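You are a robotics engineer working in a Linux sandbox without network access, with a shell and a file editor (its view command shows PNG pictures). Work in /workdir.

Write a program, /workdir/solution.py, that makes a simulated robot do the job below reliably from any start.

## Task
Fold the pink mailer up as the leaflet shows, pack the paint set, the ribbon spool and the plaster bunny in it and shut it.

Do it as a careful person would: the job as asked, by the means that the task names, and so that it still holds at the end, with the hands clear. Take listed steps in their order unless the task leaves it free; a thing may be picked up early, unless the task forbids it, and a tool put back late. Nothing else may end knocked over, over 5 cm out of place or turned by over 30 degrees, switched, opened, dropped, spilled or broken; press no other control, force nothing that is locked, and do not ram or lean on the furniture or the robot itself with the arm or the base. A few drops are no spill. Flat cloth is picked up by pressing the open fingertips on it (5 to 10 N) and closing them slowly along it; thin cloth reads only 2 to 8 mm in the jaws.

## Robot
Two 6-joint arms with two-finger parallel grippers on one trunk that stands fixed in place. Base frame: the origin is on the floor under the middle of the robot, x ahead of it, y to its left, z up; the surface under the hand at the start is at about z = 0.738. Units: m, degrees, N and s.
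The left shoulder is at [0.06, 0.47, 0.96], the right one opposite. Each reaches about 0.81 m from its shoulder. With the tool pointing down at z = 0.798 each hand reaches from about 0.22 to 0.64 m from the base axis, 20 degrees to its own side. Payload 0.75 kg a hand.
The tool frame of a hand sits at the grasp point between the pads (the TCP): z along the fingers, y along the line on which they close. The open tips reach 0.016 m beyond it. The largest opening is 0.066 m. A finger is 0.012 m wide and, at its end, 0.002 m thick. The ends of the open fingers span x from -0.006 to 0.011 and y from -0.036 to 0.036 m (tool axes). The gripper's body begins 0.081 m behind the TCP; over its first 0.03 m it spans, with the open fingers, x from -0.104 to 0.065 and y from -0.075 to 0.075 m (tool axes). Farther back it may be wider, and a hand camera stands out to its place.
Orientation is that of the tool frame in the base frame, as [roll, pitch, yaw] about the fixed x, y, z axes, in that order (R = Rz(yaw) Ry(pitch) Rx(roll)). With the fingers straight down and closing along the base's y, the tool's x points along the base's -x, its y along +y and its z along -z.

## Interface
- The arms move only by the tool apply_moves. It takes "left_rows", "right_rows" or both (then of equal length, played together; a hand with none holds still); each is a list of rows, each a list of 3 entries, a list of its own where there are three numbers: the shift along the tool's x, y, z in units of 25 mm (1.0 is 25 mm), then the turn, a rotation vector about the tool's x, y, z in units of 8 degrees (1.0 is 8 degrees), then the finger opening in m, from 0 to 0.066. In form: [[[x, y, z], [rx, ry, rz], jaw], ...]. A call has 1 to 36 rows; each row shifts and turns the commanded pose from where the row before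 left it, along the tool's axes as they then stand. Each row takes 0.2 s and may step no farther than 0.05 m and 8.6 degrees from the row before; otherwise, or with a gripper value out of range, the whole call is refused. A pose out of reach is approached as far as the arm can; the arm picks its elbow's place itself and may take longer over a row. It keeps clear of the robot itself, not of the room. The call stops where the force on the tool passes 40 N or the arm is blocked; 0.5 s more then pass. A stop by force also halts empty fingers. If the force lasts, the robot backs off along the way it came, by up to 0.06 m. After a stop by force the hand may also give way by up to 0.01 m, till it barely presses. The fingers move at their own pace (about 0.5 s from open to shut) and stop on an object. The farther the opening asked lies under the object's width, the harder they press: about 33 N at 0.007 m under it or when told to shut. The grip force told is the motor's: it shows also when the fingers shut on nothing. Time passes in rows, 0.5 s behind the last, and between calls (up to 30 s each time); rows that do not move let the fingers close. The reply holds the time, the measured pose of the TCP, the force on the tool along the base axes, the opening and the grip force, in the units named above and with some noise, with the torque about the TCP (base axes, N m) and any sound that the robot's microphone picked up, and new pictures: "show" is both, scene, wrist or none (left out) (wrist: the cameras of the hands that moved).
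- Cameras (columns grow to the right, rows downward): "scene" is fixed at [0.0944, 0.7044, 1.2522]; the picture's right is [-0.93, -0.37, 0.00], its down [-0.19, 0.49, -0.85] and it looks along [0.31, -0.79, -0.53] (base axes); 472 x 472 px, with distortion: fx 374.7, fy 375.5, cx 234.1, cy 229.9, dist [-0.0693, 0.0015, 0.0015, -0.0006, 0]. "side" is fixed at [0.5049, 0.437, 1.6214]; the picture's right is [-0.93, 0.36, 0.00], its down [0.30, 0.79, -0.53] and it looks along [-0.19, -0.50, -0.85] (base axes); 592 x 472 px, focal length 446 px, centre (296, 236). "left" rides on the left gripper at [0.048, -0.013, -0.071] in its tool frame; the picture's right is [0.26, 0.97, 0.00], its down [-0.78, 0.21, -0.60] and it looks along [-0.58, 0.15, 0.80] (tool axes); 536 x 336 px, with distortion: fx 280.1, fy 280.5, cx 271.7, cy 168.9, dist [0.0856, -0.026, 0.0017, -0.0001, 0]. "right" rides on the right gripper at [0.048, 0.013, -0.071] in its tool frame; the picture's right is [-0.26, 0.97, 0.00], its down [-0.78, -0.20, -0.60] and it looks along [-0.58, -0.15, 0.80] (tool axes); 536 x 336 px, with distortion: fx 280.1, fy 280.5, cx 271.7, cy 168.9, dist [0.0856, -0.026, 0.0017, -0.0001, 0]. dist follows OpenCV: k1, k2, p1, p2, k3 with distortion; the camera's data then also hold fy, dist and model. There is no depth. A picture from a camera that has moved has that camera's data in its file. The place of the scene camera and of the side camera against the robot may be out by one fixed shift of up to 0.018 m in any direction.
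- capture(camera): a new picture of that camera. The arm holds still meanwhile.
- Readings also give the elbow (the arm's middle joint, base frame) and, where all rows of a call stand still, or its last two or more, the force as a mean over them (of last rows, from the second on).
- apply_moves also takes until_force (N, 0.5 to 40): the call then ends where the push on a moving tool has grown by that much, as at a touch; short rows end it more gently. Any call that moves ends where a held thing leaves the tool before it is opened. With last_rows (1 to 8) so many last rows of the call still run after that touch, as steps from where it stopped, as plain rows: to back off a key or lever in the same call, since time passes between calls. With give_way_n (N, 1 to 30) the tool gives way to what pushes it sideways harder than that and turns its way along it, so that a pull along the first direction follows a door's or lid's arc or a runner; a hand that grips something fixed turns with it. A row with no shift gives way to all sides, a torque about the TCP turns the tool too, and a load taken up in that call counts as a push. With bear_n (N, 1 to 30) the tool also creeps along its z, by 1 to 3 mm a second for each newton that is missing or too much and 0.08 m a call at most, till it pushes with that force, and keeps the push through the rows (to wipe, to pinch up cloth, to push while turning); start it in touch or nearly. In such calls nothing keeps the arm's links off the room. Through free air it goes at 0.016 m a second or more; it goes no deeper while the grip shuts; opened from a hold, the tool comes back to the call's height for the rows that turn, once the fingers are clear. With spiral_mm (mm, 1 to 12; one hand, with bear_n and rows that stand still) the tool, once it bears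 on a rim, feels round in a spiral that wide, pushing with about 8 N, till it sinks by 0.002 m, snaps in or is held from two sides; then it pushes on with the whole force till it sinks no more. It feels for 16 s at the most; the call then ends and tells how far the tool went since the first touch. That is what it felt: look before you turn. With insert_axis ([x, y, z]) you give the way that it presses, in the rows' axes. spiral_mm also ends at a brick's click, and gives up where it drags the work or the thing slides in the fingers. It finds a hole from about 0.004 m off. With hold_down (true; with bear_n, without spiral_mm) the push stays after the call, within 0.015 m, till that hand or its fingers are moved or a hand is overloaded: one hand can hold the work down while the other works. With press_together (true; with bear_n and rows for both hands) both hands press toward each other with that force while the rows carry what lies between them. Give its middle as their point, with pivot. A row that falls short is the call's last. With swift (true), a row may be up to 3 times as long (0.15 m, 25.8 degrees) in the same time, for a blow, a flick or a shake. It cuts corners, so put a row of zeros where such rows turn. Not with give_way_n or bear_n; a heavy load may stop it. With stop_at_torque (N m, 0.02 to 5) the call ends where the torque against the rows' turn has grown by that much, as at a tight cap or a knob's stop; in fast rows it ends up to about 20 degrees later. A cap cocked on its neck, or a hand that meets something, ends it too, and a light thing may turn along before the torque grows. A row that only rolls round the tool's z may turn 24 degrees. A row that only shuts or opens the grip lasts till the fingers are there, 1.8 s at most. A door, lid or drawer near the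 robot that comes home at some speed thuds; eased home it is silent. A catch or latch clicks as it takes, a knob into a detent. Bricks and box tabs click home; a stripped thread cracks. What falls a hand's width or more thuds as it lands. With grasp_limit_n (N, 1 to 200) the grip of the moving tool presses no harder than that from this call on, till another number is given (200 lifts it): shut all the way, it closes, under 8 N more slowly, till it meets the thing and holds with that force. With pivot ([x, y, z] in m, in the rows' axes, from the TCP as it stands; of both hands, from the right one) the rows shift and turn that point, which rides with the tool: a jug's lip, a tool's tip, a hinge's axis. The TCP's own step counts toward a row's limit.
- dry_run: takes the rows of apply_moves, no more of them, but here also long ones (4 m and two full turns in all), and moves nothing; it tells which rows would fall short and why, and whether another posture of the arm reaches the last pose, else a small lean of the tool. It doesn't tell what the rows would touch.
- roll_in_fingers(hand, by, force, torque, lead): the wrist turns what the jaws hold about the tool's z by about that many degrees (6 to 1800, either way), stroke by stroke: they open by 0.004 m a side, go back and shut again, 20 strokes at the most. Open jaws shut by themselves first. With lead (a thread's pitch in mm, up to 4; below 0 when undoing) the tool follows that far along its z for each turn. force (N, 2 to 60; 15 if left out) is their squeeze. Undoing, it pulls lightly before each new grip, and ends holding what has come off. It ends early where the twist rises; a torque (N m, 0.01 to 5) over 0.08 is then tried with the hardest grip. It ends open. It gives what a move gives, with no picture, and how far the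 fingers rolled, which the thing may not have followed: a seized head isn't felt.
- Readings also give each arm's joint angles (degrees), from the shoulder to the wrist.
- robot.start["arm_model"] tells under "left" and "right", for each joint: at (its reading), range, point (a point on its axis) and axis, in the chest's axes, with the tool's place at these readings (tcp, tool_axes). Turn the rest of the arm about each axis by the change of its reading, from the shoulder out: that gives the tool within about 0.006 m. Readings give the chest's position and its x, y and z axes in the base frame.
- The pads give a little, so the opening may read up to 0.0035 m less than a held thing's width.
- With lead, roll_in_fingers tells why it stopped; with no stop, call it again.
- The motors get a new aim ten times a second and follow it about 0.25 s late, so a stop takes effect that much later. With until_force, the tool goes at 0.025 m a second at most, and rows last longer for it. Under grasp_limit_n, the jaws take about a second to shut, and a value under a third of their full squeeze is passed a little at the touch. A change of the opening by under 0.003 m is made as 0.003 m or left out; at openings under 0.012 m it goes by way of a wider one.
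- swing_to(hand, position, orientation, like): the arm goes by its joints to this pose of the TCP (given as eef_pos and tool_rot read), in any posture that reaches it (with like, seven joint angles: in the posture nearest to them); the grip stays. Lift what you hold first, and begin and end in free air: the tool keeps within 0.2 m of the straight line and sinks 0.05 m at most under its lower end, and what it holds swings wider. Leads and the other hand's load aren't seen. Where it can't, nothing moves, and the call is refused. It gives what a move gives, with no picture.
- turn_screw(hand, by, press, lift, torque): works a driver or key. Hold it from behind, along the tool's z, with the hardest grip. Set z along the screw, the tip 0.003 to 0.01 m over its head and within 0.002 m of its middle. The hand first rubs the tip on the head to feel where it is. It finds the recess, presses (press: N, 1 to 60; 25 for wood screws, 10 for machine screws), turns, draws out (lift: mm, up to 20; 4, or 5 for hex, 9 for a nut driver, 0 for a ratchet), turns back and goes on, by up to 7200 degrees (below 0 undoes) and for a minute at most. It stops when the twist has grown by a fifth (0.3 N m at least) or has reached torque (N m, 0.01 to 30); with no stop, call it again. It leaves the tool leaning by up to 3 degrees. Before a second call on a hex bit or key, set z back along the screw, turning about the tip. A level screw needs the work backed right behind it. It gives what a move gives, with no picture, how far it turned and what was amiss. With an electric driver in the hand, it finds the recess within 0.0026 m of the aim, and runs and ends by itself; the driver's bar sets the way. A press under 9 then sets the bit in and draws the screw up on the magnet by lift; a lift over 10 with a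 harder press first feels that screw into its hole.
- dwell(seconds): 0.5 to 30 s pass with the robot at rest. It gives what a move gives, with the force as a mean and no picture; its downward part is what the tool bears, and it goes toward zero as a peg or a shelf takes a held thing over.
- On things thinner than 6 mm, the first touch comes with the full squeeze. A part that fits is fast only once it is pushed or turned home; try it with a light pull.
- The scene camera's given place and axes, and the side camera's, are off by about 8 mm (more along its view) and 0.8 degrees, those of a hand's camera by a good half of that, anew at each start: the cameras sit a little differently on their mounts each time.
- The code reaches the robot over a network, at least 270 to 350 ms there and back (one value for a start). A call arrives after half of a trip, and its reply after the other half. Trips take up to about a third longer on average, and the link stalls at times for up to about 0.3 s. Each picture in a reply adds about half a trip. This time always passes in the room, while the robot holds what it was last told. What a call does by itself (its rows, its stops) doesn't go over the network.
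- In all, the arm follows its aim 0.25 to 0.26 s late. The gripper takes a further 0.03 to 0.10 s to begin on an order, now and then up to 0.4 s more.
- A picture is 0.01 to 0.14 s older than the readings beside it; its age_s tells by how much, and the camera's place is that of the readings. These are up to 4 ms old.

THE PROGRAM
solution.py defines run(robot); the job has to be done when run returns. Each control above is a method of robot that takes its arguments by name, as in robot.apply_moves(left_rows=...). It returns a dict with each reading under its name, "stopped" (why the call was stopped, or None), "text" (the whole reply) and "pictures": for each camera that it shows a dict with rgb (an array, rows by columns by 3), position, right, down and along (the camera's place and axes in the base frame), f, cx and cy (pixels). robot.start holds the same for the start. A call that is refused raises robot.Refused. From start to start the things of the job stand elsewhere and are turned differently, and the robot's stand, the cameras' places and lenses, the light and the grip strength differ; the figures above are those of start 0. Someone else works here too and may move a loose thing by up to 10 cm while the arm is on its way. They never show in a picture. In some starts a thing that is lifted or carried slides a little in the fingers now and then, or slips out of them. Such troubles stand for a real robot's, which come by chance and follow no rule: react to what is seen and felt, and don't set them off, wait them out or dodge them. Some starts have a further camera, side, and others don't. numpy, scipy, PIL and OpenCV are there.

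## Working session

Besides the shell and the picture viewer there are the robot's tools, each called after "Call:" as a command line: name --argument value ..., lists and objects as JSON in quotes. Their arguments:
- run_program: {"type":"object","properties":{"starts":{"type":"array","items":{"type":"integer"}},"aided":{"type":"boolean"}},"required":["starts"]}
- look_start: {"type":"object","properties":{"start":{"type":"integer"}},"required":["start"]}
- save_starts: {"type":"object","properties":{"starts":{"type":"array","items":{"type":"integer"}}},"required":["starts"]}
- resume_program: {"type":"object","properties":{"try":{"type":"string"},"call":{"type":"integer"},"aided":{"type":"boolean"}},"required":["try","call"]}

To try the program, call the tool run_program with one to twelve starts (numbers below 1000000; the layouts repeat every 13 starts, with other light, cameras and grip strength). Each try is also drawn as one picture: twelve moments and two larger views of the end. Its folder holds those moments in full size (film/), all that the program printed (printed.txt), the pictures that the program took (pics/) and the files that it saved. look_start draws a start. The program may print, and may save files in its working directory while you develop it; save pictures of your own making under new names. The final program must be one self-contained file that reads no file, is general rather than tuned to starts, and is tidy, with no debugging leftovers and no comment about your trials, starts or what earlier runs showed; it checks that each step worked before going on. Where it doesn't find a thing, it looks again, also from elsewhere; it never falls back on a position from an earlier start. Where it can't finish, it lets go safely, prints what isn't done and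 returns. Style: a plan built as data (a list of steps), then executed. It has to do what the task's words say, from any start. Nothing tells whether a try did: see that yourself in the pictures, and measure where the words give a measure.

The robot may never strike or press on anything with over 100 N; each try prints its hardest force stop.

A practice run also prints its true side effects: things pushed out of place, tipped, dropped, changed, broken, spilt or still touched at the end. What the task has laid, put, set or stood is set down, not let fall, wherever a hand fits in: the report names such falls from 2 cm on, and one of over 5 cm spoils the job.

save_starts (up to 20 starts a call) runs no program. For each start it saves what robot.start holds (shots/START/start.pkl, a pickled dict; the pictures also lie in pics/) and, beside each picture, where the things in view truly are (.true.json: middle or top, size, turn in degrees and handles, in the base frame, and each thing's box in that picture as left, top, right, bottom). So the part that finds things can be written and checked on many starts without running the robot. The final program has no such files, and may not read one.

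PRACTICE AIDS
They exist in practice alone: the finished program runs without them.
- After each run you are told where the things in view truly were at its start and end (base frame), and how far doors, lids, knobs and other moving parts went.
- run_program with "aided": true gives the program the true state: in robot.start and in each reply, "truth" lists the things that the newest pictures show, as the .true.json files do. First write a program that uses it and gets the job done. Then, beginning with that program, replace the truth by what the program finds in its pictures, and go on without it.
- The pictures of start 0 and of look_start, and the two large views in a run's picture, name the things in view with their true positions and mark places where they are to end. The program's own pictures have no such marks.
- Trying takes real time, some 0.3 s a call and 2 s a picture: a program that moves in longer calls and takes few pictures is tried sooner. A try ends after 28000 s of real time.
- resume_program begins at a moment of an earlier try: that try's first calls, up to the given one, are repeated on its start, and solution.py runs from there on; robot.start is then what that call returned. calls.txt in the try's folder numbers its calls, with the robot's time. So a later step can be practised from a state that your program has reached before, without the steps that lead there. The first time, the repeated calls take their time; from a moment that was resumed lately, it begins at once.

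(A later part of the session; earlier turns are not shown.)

```bash
cd /workdir && ls && wc -l src/* dev/*.py
```

```text
dev
mk
out
outs
pics
runs
shots
solution.py
src
start0
tmp
  150 src/10_geometry.py
   87 src/20_pictures.py
   71 src/30_mailer.py
  180 src/40_calibration.py
  124 src/42_tracking.py
   41 src/45_clearance.py
  241 src/50_motion.py
   43 src/55_survey.py
  175 src/60_bench.py
  179 src/70_folding.py
  117 src/72_lid.py
   52 dev/blank0.py
   56 dev/design.py
   40 dev/devkit.py
    2 dev/ed.py
    3 dev/exp.py
   42 dev/exp1.py
   20 dev/exp_back.py
   17 dev/exp_back2.py
   13 dev/exp_half.py
   36 dev/exphead.py
   44 dev/fake.py
   31 dev/kin0.py
   21 dev/layouts.py
   15 dev/lg.py
   36 dev/lib0.py
   97 dev/old70.py
   20 dev/vis0.py
   30 dev/vt.py
 1983 total
```

```bash
cd /workdir && cat src/10_geometry.py src/20_pictures.py src/30_mailer.py
```

```text
"""Folds a roll-end mailer, packs three things in it and shuts it.

Lengths are in millimetres and angles in degrees; poses are 4 x 4 matrices. The pose of a
hand is that of its fingertips. The mailer's frame lies on the table under the middle of its
floor: u points from the front wall to the lid, v to the left, w up.
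"""
import re
from dataclasses import dataclass, field, replace
from functools import lru_cache
from itertools import product

import cv2
import numpy as np
from scipy import ndimage, optimize
from scipy.spatial import ConvexHull, cKDTree
from scipy.spatial.transform import Rotation

HANDS = ("left", "right")
SIDE = {"left": 1, "right": -1}
OTHER = {"left": "right", "right": "left"}
X, Y, Z = np.eye(3)


class Trouble(Exception):
    """A step did not have the result that it should have."""


# ---------------------------------------------------------------- geometry

def unit(v):
    v = np.asarray(v, float)
    return v / (np.linalg.norm(v, axis=-1, keepdims=True) + 1e-12)


def turn(vector):
    """Rotation matrix of a rotation vector."""
    return cv2.Rodrigues(np.radians(np.asarray(vector, float)))[0]


def turn_vector(matrix):
    return Rotation.from_matrix(matrix).as_rotvec(degrees=True)


def pose(place=(0, 0, 0), axes=None):
    result = np.eye(4)
    result[:3, 3] = place
    if axes is not None:
        result[:3, :3] = axes
    return result


def inverse(frame):
    return pose(-frame[:3, :3].T @ frame[:3, 3], frame[:3, :3].T)


def carry(frame, points):
    return np.asarray(points, float) @ frame[:3, :3].T + frame[:3, 3]


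def turn_about(point, vector):
    axes = turn(vector)
    return pose(point - axes @ np.asarray(point, float), axes)


def level_pose(x, y, z, yaw):
    return pose((x, y, z), turn(yaw * Z))


def yaw_of(frame):
    return np.degrees(np.arctan2(frame[1, 0], frame[0, 0]))


def shifted(frame, by):
    return pose(by) @ frame


def distance(a, b):
    """Shift and turn between two poses."""
    cosine = (np.trace(a[:3, :3].T @ b[:3, :3]) - 1) / 2
    return np.linalg.norm(a[:3, 3] - b[:3, 3]), np.degrees(np.arccos(np.clip(cosine, -1, 1)))


def between(a, b, count):
    """So many evenly spaced poses after a, the last of them b."""
    spin = turn_vector(a[:3, :3].T @ b[:3, :3])
    return [pose(a[:3, 3] + t * (b[:3, 3] - a[:3, 3]), a[:3, :3] @ turn(t * spin))
            for t in np.arange(1, count + 1) / count]


def sin(angle):
    return np.sin(np.radians(angle))


def cos(angle):
    return np.cos(np.radians(angle))


# ---------------------------------------------------------------- the arms' kinematics

SHOULDER = {hand: np.array([60.0, 470.0 * side, 960.0]) for hand, side in SIDE.items()}
UPPER_ARM, FOREARM, ELBOW_CRANK = 305.9, 300.0, 11.25
TIP_FROM_TCP = pose((2.8, 0, 16))
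TIP_FROM_WRIST = np.array([2.8, 0, 215.7])
JOINT_RANGE = np.array([[-172, 172], [-100, 69], [16, 175], [-172, 172], [5, 124], [-173, 173]])


def forward(hand, joints):
    sense = -SIDE[hand]
    axes = turn(sense * joints[0] * Z)
    elbow = SHOULDER[hand] + axes @ turn((joints[1] + ELBOW_CRANK) * Y) @ Z * UPPER_ARM
    axes = axes @ turn((joints[1] + joints[2] - 90) * Y)
    wrist = elbow + axes[:, 0] * FOREARM
    axes = (axes @ turn(sense * joints[3] * X) @ turn(joints[4] * Y)
            @ turn(sense * joints[5] * X) @ turn(90 * Y))
    return pose(wrist + axes @ TIP_FROM_WRIST, axes)


def backward(hand, tip):
    """Joint angles for a pose, elbow up; None if it is too far away."""
    sense = -SIDE[hand]
    span = carry(tip, -TIP_FROM_WRIST) - SHOULDER[hand]
    reach = np.linalg.norm(span)
    if not 100 < reach < UPPER_ARM + FOREARM:
        return None
    bearing = np.degrees(np.arctan2(span[1], span[0]))
    at_shoulder, at_wrist, from_vertical = np.degrees(np.arccos([
        (UPPER_ARM ** 2 + reach ** 2 - FOREARM ** 2) / (2 * UPPER_ARM * reach),
        (FOREARM ** 2 + reach ** 2 - UPPER_ARM ** 2) / (2 * FOREARM * reach), span[2] / reach]))
    lift, bend = from_vertical - at_shoulder - ELBOW_CRANK, at_shoulder + at_wrist + ELBOW_CRANK
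    rest = (turn(bearing * Z) @ turn((lift + bend - 90) * Y)).T @ tip[:3, :3] @ turn(-90 * Y)
    roll, pitch, spin = np.degrees([np.arctan2(rest[1, 0], -rest[2, 0]),
                                    np.arccos(np.clip(rest[0, 0], -1, 1)),
                                    np.arctan2(rest[0, 1], rest[0, 2])])
    return np.array([sense * bearing, lift, bend, sense * roll, pitch, sense * spin])


def within_range(joints):
    return joints is not None and bool(np.all((joints > JOINT_RANGE[:, 0]) & (joints < JOINT_RANGE[:, 1])))


def read_pose(reply, hand):
    axes = Rotation.from_euler("xyz", reply[hand + "_tool_rot"], degrees=True).as_matrix()
    return pose(1000 * np.array(reply[hand + "_eef_pos"]), axes) @ TIP_FROM_TCP


def read_joints(reply, hand):
    told = np.delete(np.array(reply[hand + "_joint angles"], float), 2)
    finer = backward(hand, read_pose(reply, hand))
    return finer if finer is not None and np.abs(finer - told).max() < 1 else told


# ---------------------------------------------------------------- pictures

class Picture:
    """One picture with its lens, the place told for its camera and what its colours say."""

    def __init__(self, name, data, reading):
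        self.name, self.rgb = name, np.asarray(data["rgb"])
        self.size = np.array(self.rgb.shape[1::-1])
        self.focal = np.array([data["f"], data.get("fy", data["f"])])
        self.centre = np.array([data["cx"], data["cy"]])
        self.dist = np.array(data.get("dist", np.zeros(5)), float)
        left, _, right = np.linalg.svd(np.column_stack([data["right"], data["down"], data["along"]]))
        self.told = pose(1000 * np.asarray(data["position"]), left @ right)
        self.camera = self.told
        self.joints = {hand: read_joints(reading, hand) for hand in HANDS}
        self.gaps = {hand: 1000 * reading[hand + "_finger_gap"] for hand in HANDS}
        self.mount = inverse(read_pose(reading, name)) @ self.told if name in HANDS else None
        self.smooth = cv2.GaussianBlur(self.rgb.astype(np.float32), (0, 0), 0.8)
        self.light = self.smooth.max(2)
        self.pinkness = self.smooth @ np.float32([1, -2, 1])
        self.dark = self.light < 0.33 * np.percentile(self.light, 90)
        self.pink = (self.pinkness > 0.16 * (self.light + 10)) & ~self.dark
        solid = cv2.morphologyEx(self.dark.astype(np.uint8), cv2.MORPH_OPEN, np.ones((7, 7)))
        self.hidden = cv2.dilate(solid, np.ones((11, 11))) > 0

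    def project(self, points, camera=None):
        """Pixels of points; those far out of view land far outside the picture."""
        local = carry(inverse(self.camera if camera is None else camera), points)
        depth = np.maximum(local[..., 2], np.hypot(local[..., 0], local[..., 1]) / 1.7 + 1e-6)
        x, y = local[..., 0] / depth, local[..., 1] / depth
        k1, k2, p1, p2, k3 = self.dist
        r = x * x + y * y
        gain = 1 + r * (k1 + r * (k2 + r * k3))
        bent = np.stack([x * gain + 2 * p1 * x * y + p2 * (r + 2 * x * x),
                         y * gain + 2 * p2 * x * y + p1 * (r + 2 * y * y)], -1)
        return bent * self.focal + self.centre

    def rays(self, pixels):
        lens = np.array([[self.focal[0], 0, self.centre[0]], [0, self.focal[1], self.centre[1]], [0, 0, 1]])
        flat = cv2.undistortPoints(np.array(pixels, float).reshape(-1, 1, 2), lens, self.dist)[:, 0]
        return unit(np.c_[flat, np.ones(len(flat))]) @ self.camera[:3, :3].T

    def on_level(self, pixels, height):
        rays = self.rays(pixels)
        return self.camera[:3, 3] + rays * ((height - self.camera[2, 3]) / rays[:, 2:])

    def shows(self, pixels, rim=6):
        return np.all((pixels > rim) & (pixels < self.size - 1 - rim), -1)


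def sample(image, pixels):
    return ndimage.map_coordinates(np.asarray(image, np.float32), [pixels[..., 1], pixels[..., 0]],
                                   order=1, mode="nearest")


def mask_edge(mask, skip):
    """Pixels on the edge of a mask and their outward normals."""
    rows, columns = np.nonzero(mask & ~ndimage.binary_erosion(mask, border_value=1) & ~skip)
    down, right = np.gradient(cv2.GaussianBlur(mask.astype(np.float32), (0, 0), 2))
    return np.c_[columns, rows].astype(float), -unit(np.c_[right[rows, columns], down[rows, columns]])


def edge_offsets(image, pixels, normals):
    """How far along each normal the image steps down, and by how much it does."""
    profile = sample(image, pixels[:, None] + normals[:, None] * np.linspace(-4, 4, 17)[:, None])
    high, low = profile[:, :3].mean(1), profile[:, -3:].mean(1)
    share = np.clip((profile - low[:, None]) / np.maximum(high - low, 1e-3)[:, None], 0, 1)
    return (share.mean(1) - 0.5) * 8.5, high - low


def fit(misfit, start, spread, middle=0.0, rounds=30):
    """Robust least squares, with a normal prior of that spread about the middle."""
    def residuals(x):
        r = misfit(x)
        return np.r_[np.sign(r) * np.sqrt(np.log1p(r * r)), (x - middle) / spread]

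    start = np.asarray(start, float)
    found = optimize.least_squares(lambda d: residuals(start + d), 0 * start, x_scale=spread,
                                   max_nfev=rounds, ftol=1e-5)
    return start + found.x


def nudge(six, depth):
    """A small shift and turn of a camera about the point that far ahead of it."""
    return pose(six[:3]) @ turn_about(depth * Z, six[3:])


# ---------------------------------------------------------------- the mailer

CARD = 3.0


@dataclass
class Panel:
    """A panel's outline in the flat blank and the crease that joins it to its parent."""
    parent: str
    crease: tuple
    axis: tuple
    corners: np.ndarray


def make_panels():
    def panel(parent, crease, axis, corners, flip=(1, 1)):
        flat = np.array(corners, float) * flip
        if flip[0] * flip[1] < 0:
            flat = flat[::-1]
        return Panel(parent, np.array([*crease, CARD / 2]), axis, np.c_[flat, np.full(len(flat), CARD / 2)])

    ear = [(62, 90), (125.5, 90), (124, 120), (110, 145), (66, 145), (62, 141)]
    wing = [(130.7, 81.5), (234.8, 81.5), (214, 142.3), (178.5, 142.3), (165, 134.2), (150.2, 122),
            (140.2, 110), (133.7, 97)]
    panels = {
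        "floor": panel(None, (0, 0), Z, [(-59, -93.3), (59, -93.3), (59, 93.3), (-59, 93.3)]),
        "front wall": panel("floor", (-59, 0), Y, [(-127.5, -90), (-59, -90), (-59, 90), (-127.5, 90)]),
        "back wall": panel("floor", (59, 0), -Y, [(59, -90), (128, -90), (128, 90), (59, 90)]),
        "lid": panel("back wall", (128, 0), -Y, [(128, -81.5), (242.4, -81.5), (242.4, 81.5), (128, 81.5)]),
        "tuck flap": panel("lid", (242.4, 0), -Y, [(242.4, -78.2), (288, -77.5), (299, -71.7), (304.5, -60),
                                                  (304.5, 60), (299, 71.7), (288, 77.5), (242.4, 78.2)])}
    for hand, side in SIDE.items():
        axis, flip = side * X, (1, side)
        panels[hand + " front ear"] = panel("front wall", (0, side * 90), axis, ear, (-1, side))
        panels[hand + " back ear"] = panel("back wall", (0, side * 90), axis, ear, flip)
        panels[hand + " lid wing"] = panel("lid", (0, side * 81.5), axis, wing, flip)
        panels[hand + " outer wall"] = panel("floor", (0, side * 93.3), axis,
                                             [(-60.3, 93.3), (60.3, 93.3), (60.3, 162.3), (-60.3, 162.3)], flip)
        panels[hand + " wall top"] = panel(hand + " outer wall", (0, side * 162.3), axis,
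                                           [(-55.5, 162.3), (55.5, 162.3), (55.3, 169), (-55.3, 169)], flip)
        panels[hand + " inner wall"] = panel(hand + " wall top", (0, side * 169), axis,
                                             [(-55.3, 169), (55.3, 169), (53, 237.2), (-53, 237.2)], flip)
    return panels


PANELS = make_panels()


def panel_frames(folds):
    """For each panel, what takes it from the flat blank to its place at these fold angles."""
    frames = {}
    for name, panel in PANELS.items():
        frames[name] = frames.get(panel.parent, np.eye(4)) @ turn_about(panel.crease, folds.get(name, 0) * panel.axis)
    return frames



@lru_cache(None)
def panel_points(name):
    """Points along a panel's edges and over its face, in the flat blank."""
    corners = PANELS[name].corners
    rim = np.vstack([np.linspace(a, b, int(np.linalg.norm(b - a) / 7) + 1, endpoint=False)
                     for a, b in zip(corners, np.roll(corners, -1, 0))])
    middle = corners.mean(0)
    return np.vstack([rim] + [middle + share * (rim[::skip] - middle) for share, skip in ((0.7, 2), (0.4, 4), (0.1, 12))])


def card_points(folds):
    """Points all over the mailer at these fold angles."""
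    return np.vstack([carry(frame, panel_points(name)) for name, frame in panel_frames(folds).items()])
```

```bash
cd /workdir && cat src/40_calibration.py src/42_tracking.py src/45_clearance.py
```

```text
# ---------------------------------------------------------------- calibration on the flat blank

HALF_OUTLINE = np.array([
    (-117.5, 0), (-118.8, 5), (-122.5, 8.7), (-127.5, 10), (-127.5, 91), (-125.5, 91.5), (-124, 120),
    (-110, 145), (-66, 145), (-62, 141), (-60.3, 141), (-60.3, 163.7), (-55.5, 163.7), (-53, 237.2),
    (-40, 237.2), (-39, 238.5), (-23, 238.5), (-22, 237.2), (22, 237.2), (23, 238.5), (39, 238.5),
    (40, 237.2), (53, 237.2), (55.5, 163.7), (60.3, 163.7), (60.3, 141), (62, 141), (66, 145),
    (110, 145), (124, 120), (125.5, 91.5), (128, 91), (128, 84), (130.7, 84), (133.7, 97), (140.2, 110),
    (150.2, 122), (165, 134.2), (178.5, 142.3), (214, 142.3), (234, 84), (242, 83), (242, 78.2),
    (286, 77.5), (293, 76), (299, 71.7), (303, 66), (304.5, 59), (304.5, 0)])
OUTLINE = np.vstack([HALF_OUTLINE, HALF_OUTLINE[-2:0:-1] * (1, -1)])
TABLE_ROUGHLY = 739.0


def outline_points(spacing=3.0):
    """Points along the upper edge of the flat blank, and the edge's direction at each."""
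    points, directions = [], []
    for a, b in zip(OUTLINE, np.roll(OUTLINE, -1, 0)):
        length = np.linalg.norm(b - a)
        if length > 6:
            for t in np.linspace(2, length - 2, int(length / spacing)):
                points.append([*(a + unit(b - a) * t), CARD])
                directions.append([*unit(b - a), 0])
    return np.array(points), np.array(directions)


EDGE_POINTS, EDGE_DIRECTIONS = outline_points()


def search_blank(picture, table, cell=5.0):
    """The flat blank's rough pose, and the share of it that the picture confirms."""
    xs, ys = np.arange(-250, 1050, cell), np.arange(-750, 750, cell)
    pixels = picture.project(np.stack([*np.meshgrid(xs, ys), np.full((len(ys), len(xs)), table + CARD)], -1))
    seen = picture.shows(pixels, 0) * (1 - sample(picture.dark, pixels))
    evidence = (seen * (2 * sample(picture.pink, pixels) - 1)).astype(np.float32)
    radius, best = int(345 / cell), (-np.inf, None)
    for yaw in range(-180, 180, 3):
        shape = np.zeros((2 * radius + 1,) * 2, np.float32)
        corners = OUTLINE @ turn(yaw * Z)[:2, :2].T / cell + radius
        cv2.fillPoly(shape, [np.round(corners * 16).astype(np.int32)], 1.0, shift=4)
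        _, score, _, (i, j) = cv2.minMaxLoc(cv2.matchTemplate(evidence, shape / shape.sum(), cv2.TM_CCORR))
        if score > best[0]:
            best = score, level_pose(xs[i + radius], ys[j + radius], table, yaw)
    return best


@dataclass
class EdgeMatch:
    """Points of the blank's outline and where a picture shows them."""
    picture: Picture
    points: np.ndarray
    pixels: np.ndarray
    normals: np.ndarray

    def misfit(self, blank, camera):
        return ((self.picture.project(carry(blank, self.points), camera) - self.pixels) * self.normals).sum(1)


def match_blank(picture, blank, widths=(20, 14, 10, 7, 5, 3, 2)):
    """Pulls the outline onto the pink edges of a picture; None if it does not fit them."""
    edge, outward = mask_edge(picture.pink, picture.hidden)
    if len(edge) < 100:
        return None
    spread, six = np.array([10, 10, 10, 3, 3, 3.0]), np.zeros(6)

    def drawn():
        camera = picture.camera @ nudge(six, 90)
        pixels = picture.project(carry(blank, EDGE_POINTS), camera)
        along = unit(picture.project(carry(blank, EDGE_POINTS + 0.1 * EDGE_DIRECTIONS), camera) - pixels)
        return pixels, along[:, ::-1] * (1, -1)

    def refit(match, width):
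        return fit(lambda x: match.misfit(blank, picture.camera @ nudge(x, 90)) / width, six, spread, rounds=8)

    for width in widths:
        pixels, normals = drawn()
        gap, nearest = cKDTree(np.c_[pixels, 2 * width * normals]).query(np.c_[edge, 2 * width * outward][::2])
        near = gap < 4 * width
        six = refit(EdgeMatch(picture, EDGE_POINTS[nearest[near]], edge[::2][near], normals[nearest[near]]), width / 2)
    for _ in range(3):
        pixels, normals = drawn()
        offset, step = edge_offsets(picture.pinkness, pixels, normals)
        clear = picture.shows(pixels) & (sample(picture.hidden, pixels) < 0.1)
        good = clear & (step > 0.5 * np.median(picture.pinkness[picture.pink]))
        if good.sum() < max(60, 0.5 * clear.sum()):
            return None
        match = EdgeMatch(picture, EDGE_POINTS[good], (pixels + normals * offset[:, None])[good], normals[good])
        six = refit(match, 0.7)
    return match if np.median(np.abs(match.misfit(blank, picture.camera @ nudge(six, 90)))) < 0.5 else None


def finger_end(side, gap):
    """Corners of the last 30 mm of a finger, in the hand's frame."""
    return np.array([(x, side * (gap / 2 + y), z) for xs, ys, z in
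                     (((-5, 5), (0, 1.5), 0), ((-14.9, 11.4), (2.55, 13.6), -30)) for x in xs for y in ys])


def outside_by(corners, pixels):
    """Signed distance of pixels from the convex hull of the corners."""
    hull = corners[cv2.convexHull(corners.astype(np.float32), returnPoints=False)[:, 0]]
    normals = unit(np.roll(hull, -1, 0) - hull)[:, ::-1] * (1, -1)
    return ((pixels[:, None] - hull) * normals).sum(2).max(1)


class FingerMatch:
    """The edges of a hand's own fingertips, which stay put in all pictures of its camera."""

    def __init__(self, pictures):
        self.picture = first = pictures[0]
        self.ends = [finger_end(side, first.gaps[first.name]) for side in (1, -1)]
        red = np.percentile([picture.smooth[..., 0] for picture in pictures], 60, axis=0)
        black = red < 0.6 * np.percentile(red, 80)
        labels = ndimage.label(black)[0]
        edge, outward = mask_edge(black & (np.bincount(labels.ravel())[labels] > 3000), np.zeros_like(black))
        edge += outward * edge_offsets(-red, edge, outward)[0][:, None]
        self.edges, self.six = [], np.zeros(6)
        tips = [first.project(end[:4].mean(0), first.mount) for end in self.ends]
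        for end, tip in zip(self.ends, tips):
            near = edge[np.linalg.norm(edge - tip, axis=1) < 75]
            if len(near) < 30:
                raise Trouble(f"the {first.name} camera does not show the fingertips")
            ahead = near @ unit(tip - first.project(end[4:].mean(0), first.mount))
            self.edges.append(edge[np.linalg.norm(edge - near[ahead.argmax()], axis=1) < 55])
        for width in (20, 5, 1):
            self.six = fit(lambda x: self.misfit(x) / width, self.six, np.array([5, 5, 5, 0.1, 0.1, 0.1]))

    def misfit(self, six):
        mount = self.picture.mount @ nudge(six, 90)
        return np.concatenate([outside_by(self.picture.project(end, mount), edge)
                               for end, edge in zip(self.ends, self.edges)])


class Calibration:
    """How the joints and the cameras truly differ from their readings."""

    SPREAD = {"blank": [50, 50, 8, 20], "scene": [9, 9, 12, 0.7, 0.7, 0.7], "side": [9, 9, 12, 0.7, 0.7, 0.7],
              "left": [4, 4, 4, 0.35, 0.35, 0.35], "right": [4, 4, 4, 0.35, 0.35, 0.35],
              "left joints": [1, 1, 1, 2, 2, 2], "right joints": [1, 1, 1, 2, 2, 2]}

    def __init__(self):
        self.values = {name: np.zeros(len(spread)) for name, spread in self.SPREAD.items()}
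        self.matches, self.fingers = [], {}

    @property
    def blank(self):
        return level_pose(*self.values["blank"])

    def true_pose(self, hand, joints):
        return forward(hand, joints + self.values[hand + " joints"])

    def joints_for(self, hand, tip):
        joints = backward(hand, tip)
        return None if joints is None else joints - self.values[hand + " joints"]

    def camera(self, picture, values=None):
        values, name = values or self.values, picture.name
        if name not in HANDS:
            return picture.told @ nudge(values[name], 0)
        return forward(name, picture.joints[name] + values[name + " joints"]) @ picture.mount @ nudge(values[name], 90)

    def errors(self):
        return np.array([np.median(np.abs(m.misfit(self.blank, self.camera(m.picture)))) for m in self.matches])

    def solve(self, widths=(10, 2)):
        cuts = np.cumsum([len(spread) for spread in self.SPREAD.values()])[:-1]
        spread = np.concatenate(list(self.SPREAD.values()))
        middle = np.zeros(len(spread))
        middle[:4] = *self.values["blank"][:2], TABLE_ROUGHLY, self.values["blank"][3]

        def misfit(x):
            values = dict(zip(self.SPREAD, np.split(x, cuts)))
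            blank = level_pose(*values["blank"])
            return np.concatenate([m.misfit(blank, self.camera(m.picture, values))[::2] for m in self.matches]
                                  + [match.misfit(values[hand]) for hand, match in self.fingers.items()])

        for width in widths:
            found = fit(lambda x: misfit(x) / width, np.concatenate(list(self.values.values())), spread, middle, 12)
            self.values = dict(zip(self.SPREAD, np.split(found, cuts)))



# ---------------------------------------------------------------- following the mailer as it is folded

def search(score, start, spread, rounds=12, size=36):
    """The values near the start that score best, found by a shrinking cloud of guesses."""
    chance, best = np.random.default_rng(0), np.asarray(start, float)
    middle, cloud, top = best, np.diag(np.square(spread)), score(best)
    for _ in range(rounds):
        guesses = chance.multivariate_normal(middle, cloud, size)
        scores = np.array([score(guess) for guess in guesses])
        order = np.argsort(-scores)[:size // 5]
        if scores[order[0]] > top:
            best, top = guesses[order[0]], scores[order[0]]
        kept = np.vstack([guesses[order], best])
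        cloud = 0.4 * cloud + 0.6 * (kept - middle).T @ (kept - middle) / len(kept)
        middle = kept.mean(0)
    return best


def silhouette(picture, parts):
    """The mask that convex parts, each given by its corners, cover in a picture."""
    mask = np.zeros(picture.size[::-1], np.uint8)
    pixels = np.round(16 * picture.project(np.vstack(parts))).astype(np.int32)
    for corners in np.split(pixels, np.cumsum([len(part) for part in parts])[:-1]):
        cv2.fillConvexPoly(mask, cv2.convexHull(corners), 1, shift=4)
    return mask


def support(picture, evidence, parts):
    """The evidence that the parts cover in a picture, in square millimetres."""
    mask = silhouette(picture, parts)
    scale = np.linalg.norm(parts[0].mean(0) - picture.camera[:3, 3]) / picture.focal[0]
    return cv2.mean(evidence, mask)[0] * cv2.countNonZero(mask) * scale ** 2


CREASES = [name for name in PANELS if PANELS[name].parent]


def rim_points(spacing=4.0):
    """Points along the edges of all panels: the panel's number, the point and the edge's direction."""
    rows = []
    for number, panel in enumerate(PANELS.values()):
        for a, b in zip(panel.corners, np.roll(panel.corners, -1, 0)):
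            count = int(np.linalg.norm(b - a) / spacing)
            rows += [(number, a + (b - a) * (i + 0.5) / count, unit(b - a)) for i in range(count)]
    return [np.array(column) for column in zip(*rows)]


RIM_PANEL, RIM_POINTS, RIM_DIRECTIONS = rim_points()


class Shape:
    """The mailer at some place on the table, with some fold angles."""

    def __init__(self, values, table):
        self.frame = level_pose(*values[:2], table, values[2])
        self.folds = dict(zip(CREASES, values[3:]))
        self.frames = np.array([self.frame @ frame for frame in panel_frames(self.folds).values()])

    def parts(self):
        return [carry(frame, panel.corners) for frame, panel in zip(self.frames, PANELS.values())]

    def place(self, panels, points):
        return np.einsum("nij,nj->ni", self.frames[panels, :3, :3], points) + self.frames[panels, :3, 3]


class RimMatch:
    """The points of a shape's rim that make its outline in a picture, and where the picture shows them."""

    def __init__(self, picture, shape):
        self.picture = picture
        sight = picture.camera[:3, 3] - shape.place(RIM_PANEL, RIM_POINTS)
        facing = np.sign((sight * shape.frames[RIM_PANEL, :3, 2]).sum(1, keepdims=True))
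        points = RIM_POINTS + facing * CARD / 2 * Z
        pixels = picture.project(shape.place(RIM_PANEL, points))
        along = unit(picture.project(shape.place(RIM_PANEL, points + 0.1 * RIM_DIRECTIONS)) - pixels)
        normals = facing * along[:, ::-1] * (-1, 1)
        mask = silhouette(picture, shape.parts())
        clear = (picture.shows(pixels) & (sample(picture.hidden, pixels) < 0.1) & (sample(mask, pixels - 4 * normals) > 0.9)
                 & (sample(mask, pixels + 2.2 * normals) + sample(mask, pixels + 5 * normals) < 0.3))
        offset, step = edge_offsets(picture.pinkness, pixels, normals)
        good = (clear & (step > 0.1 * sample(picture.light, pixels - 4 * normals))
                & (sample(picture.pink, pixels - 4 * normals) - sample(picture.pink, pixels + 4 * normals) > 0.8))
        self.panels, self.points, self.normals = RIM_PANEL[good], points[good], normals[good]
        self.pixels, self.expected = (pixels + normals * offset[:, None])[good], clear.sum()
        self.slack = np.hypot(0.4, picture.focal[0] / np.linalg.norm(sight[good], axis=1))

    def misfit(self, shape):
        pixels = self.picture.project(shape.place(self.panels, self.points))
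        return ((pixels - self.pixels) * self.normals).sum(1) / self.slack


def track(pictures, frame, folds, reach, doubts):
    """The shape that fits the pictures best, and the share of its outline that they confirm.

    It is sought about that far from the frame, with each fold as far from its angle as its doubt says.
    """
    table = frame[2, 3]
    prior = np.r_[frame[:2, 3], yaw_of(frame), [folds.get(name, 0) for name in CREASES]]
    spread = np.r_[reach, reach, reach / 2.5, [doubts[name] for name in CREASES]]
    evidences = [((2.0 * picture.pink - 1) * ~picture.dark).astype(np.float32) for picture in pictures]
    loose = np.flatnonzero(np.r_[1, 1, 1, spread[3:] > 5])

    def filled(some):
        values = prior.copy()
        values[loose] = some
        return values

    def score(some):
        parts = Shape(filled(some), table).parts()
        return (sum(support(*pair, parts) for pair in zip(pictures, evidences))
                - 60 * np.square((filled(some) - prior) / spread).sum())

    def misfit(values):
        shape = Shape(values, table)
        return np.concatenate([match.misfit(shape) for match in matches])

    values = filled(search(score, prior[loose], spread[loose], 6 + 2 * len(loose)))
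    for width in (3, 2, 1, 1):
        matches = [RimMatch(picture, Shape(values, table)) for picture in pictures]
        values = fit(lambda x: misfit(x) / width, values, spread / 3, prior, 6)
    confirmed = (np.abs(misfit(values)) < 2).sum() / max(60, sum(match.expected for match in matches))
    return Shape(values, table), confirmed

# ---------------------------------------------------------------- keeping the hands clear

PLATFORM_FRONT, PLATFORM_TOP = 170.0, 833.0
FINGER_SECTIONS = ((0, (-5, 5), 1.5), (-30, (-15, 11.5), 13.6), (-55, (-24, 22), 23), (-70, (-30, 30), 24),
                   (-97, (-30, 30), 25))
BODY_BLOCKS = (((-30, 30), (-75, 75), (-127, -97)), ((-110, -30), (-22, 22), (-162, -115)),
               ((30, 65), (-28, 28), (-127, -88)), ((-36, 36), (-32, 32), (-240, -127)))


class Solid:
    """A union of convex parts, with points all over its surface."""

    def __init__(self, parts):
        self.hulls = [ConvexHull(part) for part in parts]
        shares = np.array([(i, j, 12 - i - j) for i in range(13) for j in range(13 - i)]) / 12
        points = np.vstack([shares @ hull.points[face] for hull in self.hulls for face in hull.simplices])
        corners = np.vstack(parts)
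        self.points = np.vstack([corners, points[np.unique(np.round(points / 12), axis=0, return_index=True)[1]]])

    def away(self, points):
        """How far points lie outside, or a little less."""
        return np.min([(points @ hull.equations[:, :3].T + hull.equations[:, 3]).max(-1) for hull in self.hulls], 0)


@lru_cache(None)
def hand_solid(gap):
    fingers = [[(x, side * (gap / 2 + y), z) for z, xs, thick in FINGER_SECTIONS for x in xs for y in (0, thick)]
               for side in (1, -1)]
    return Solid(fingers + [list(product(*block)) for block in BODY_BLOCKS])


def hands_apart(tips, gaps):
    solids = {hand: hand_solid(round(gaps[hand])) for hand in HANDS}
    return min(solids[hand].away(carry(inverse(tips[hand]) @ tips[other], solids[other].points)).min()
               for hand, other in OTHER.items())


def off_platform(tip, gap):
    points = carry(tip, hand_solid(round(gap)).points)
    return np.maximum(points[:, 0] - PLATFORM_FRONT, points[:, 2] - PLATFORM_TOP).min()
```

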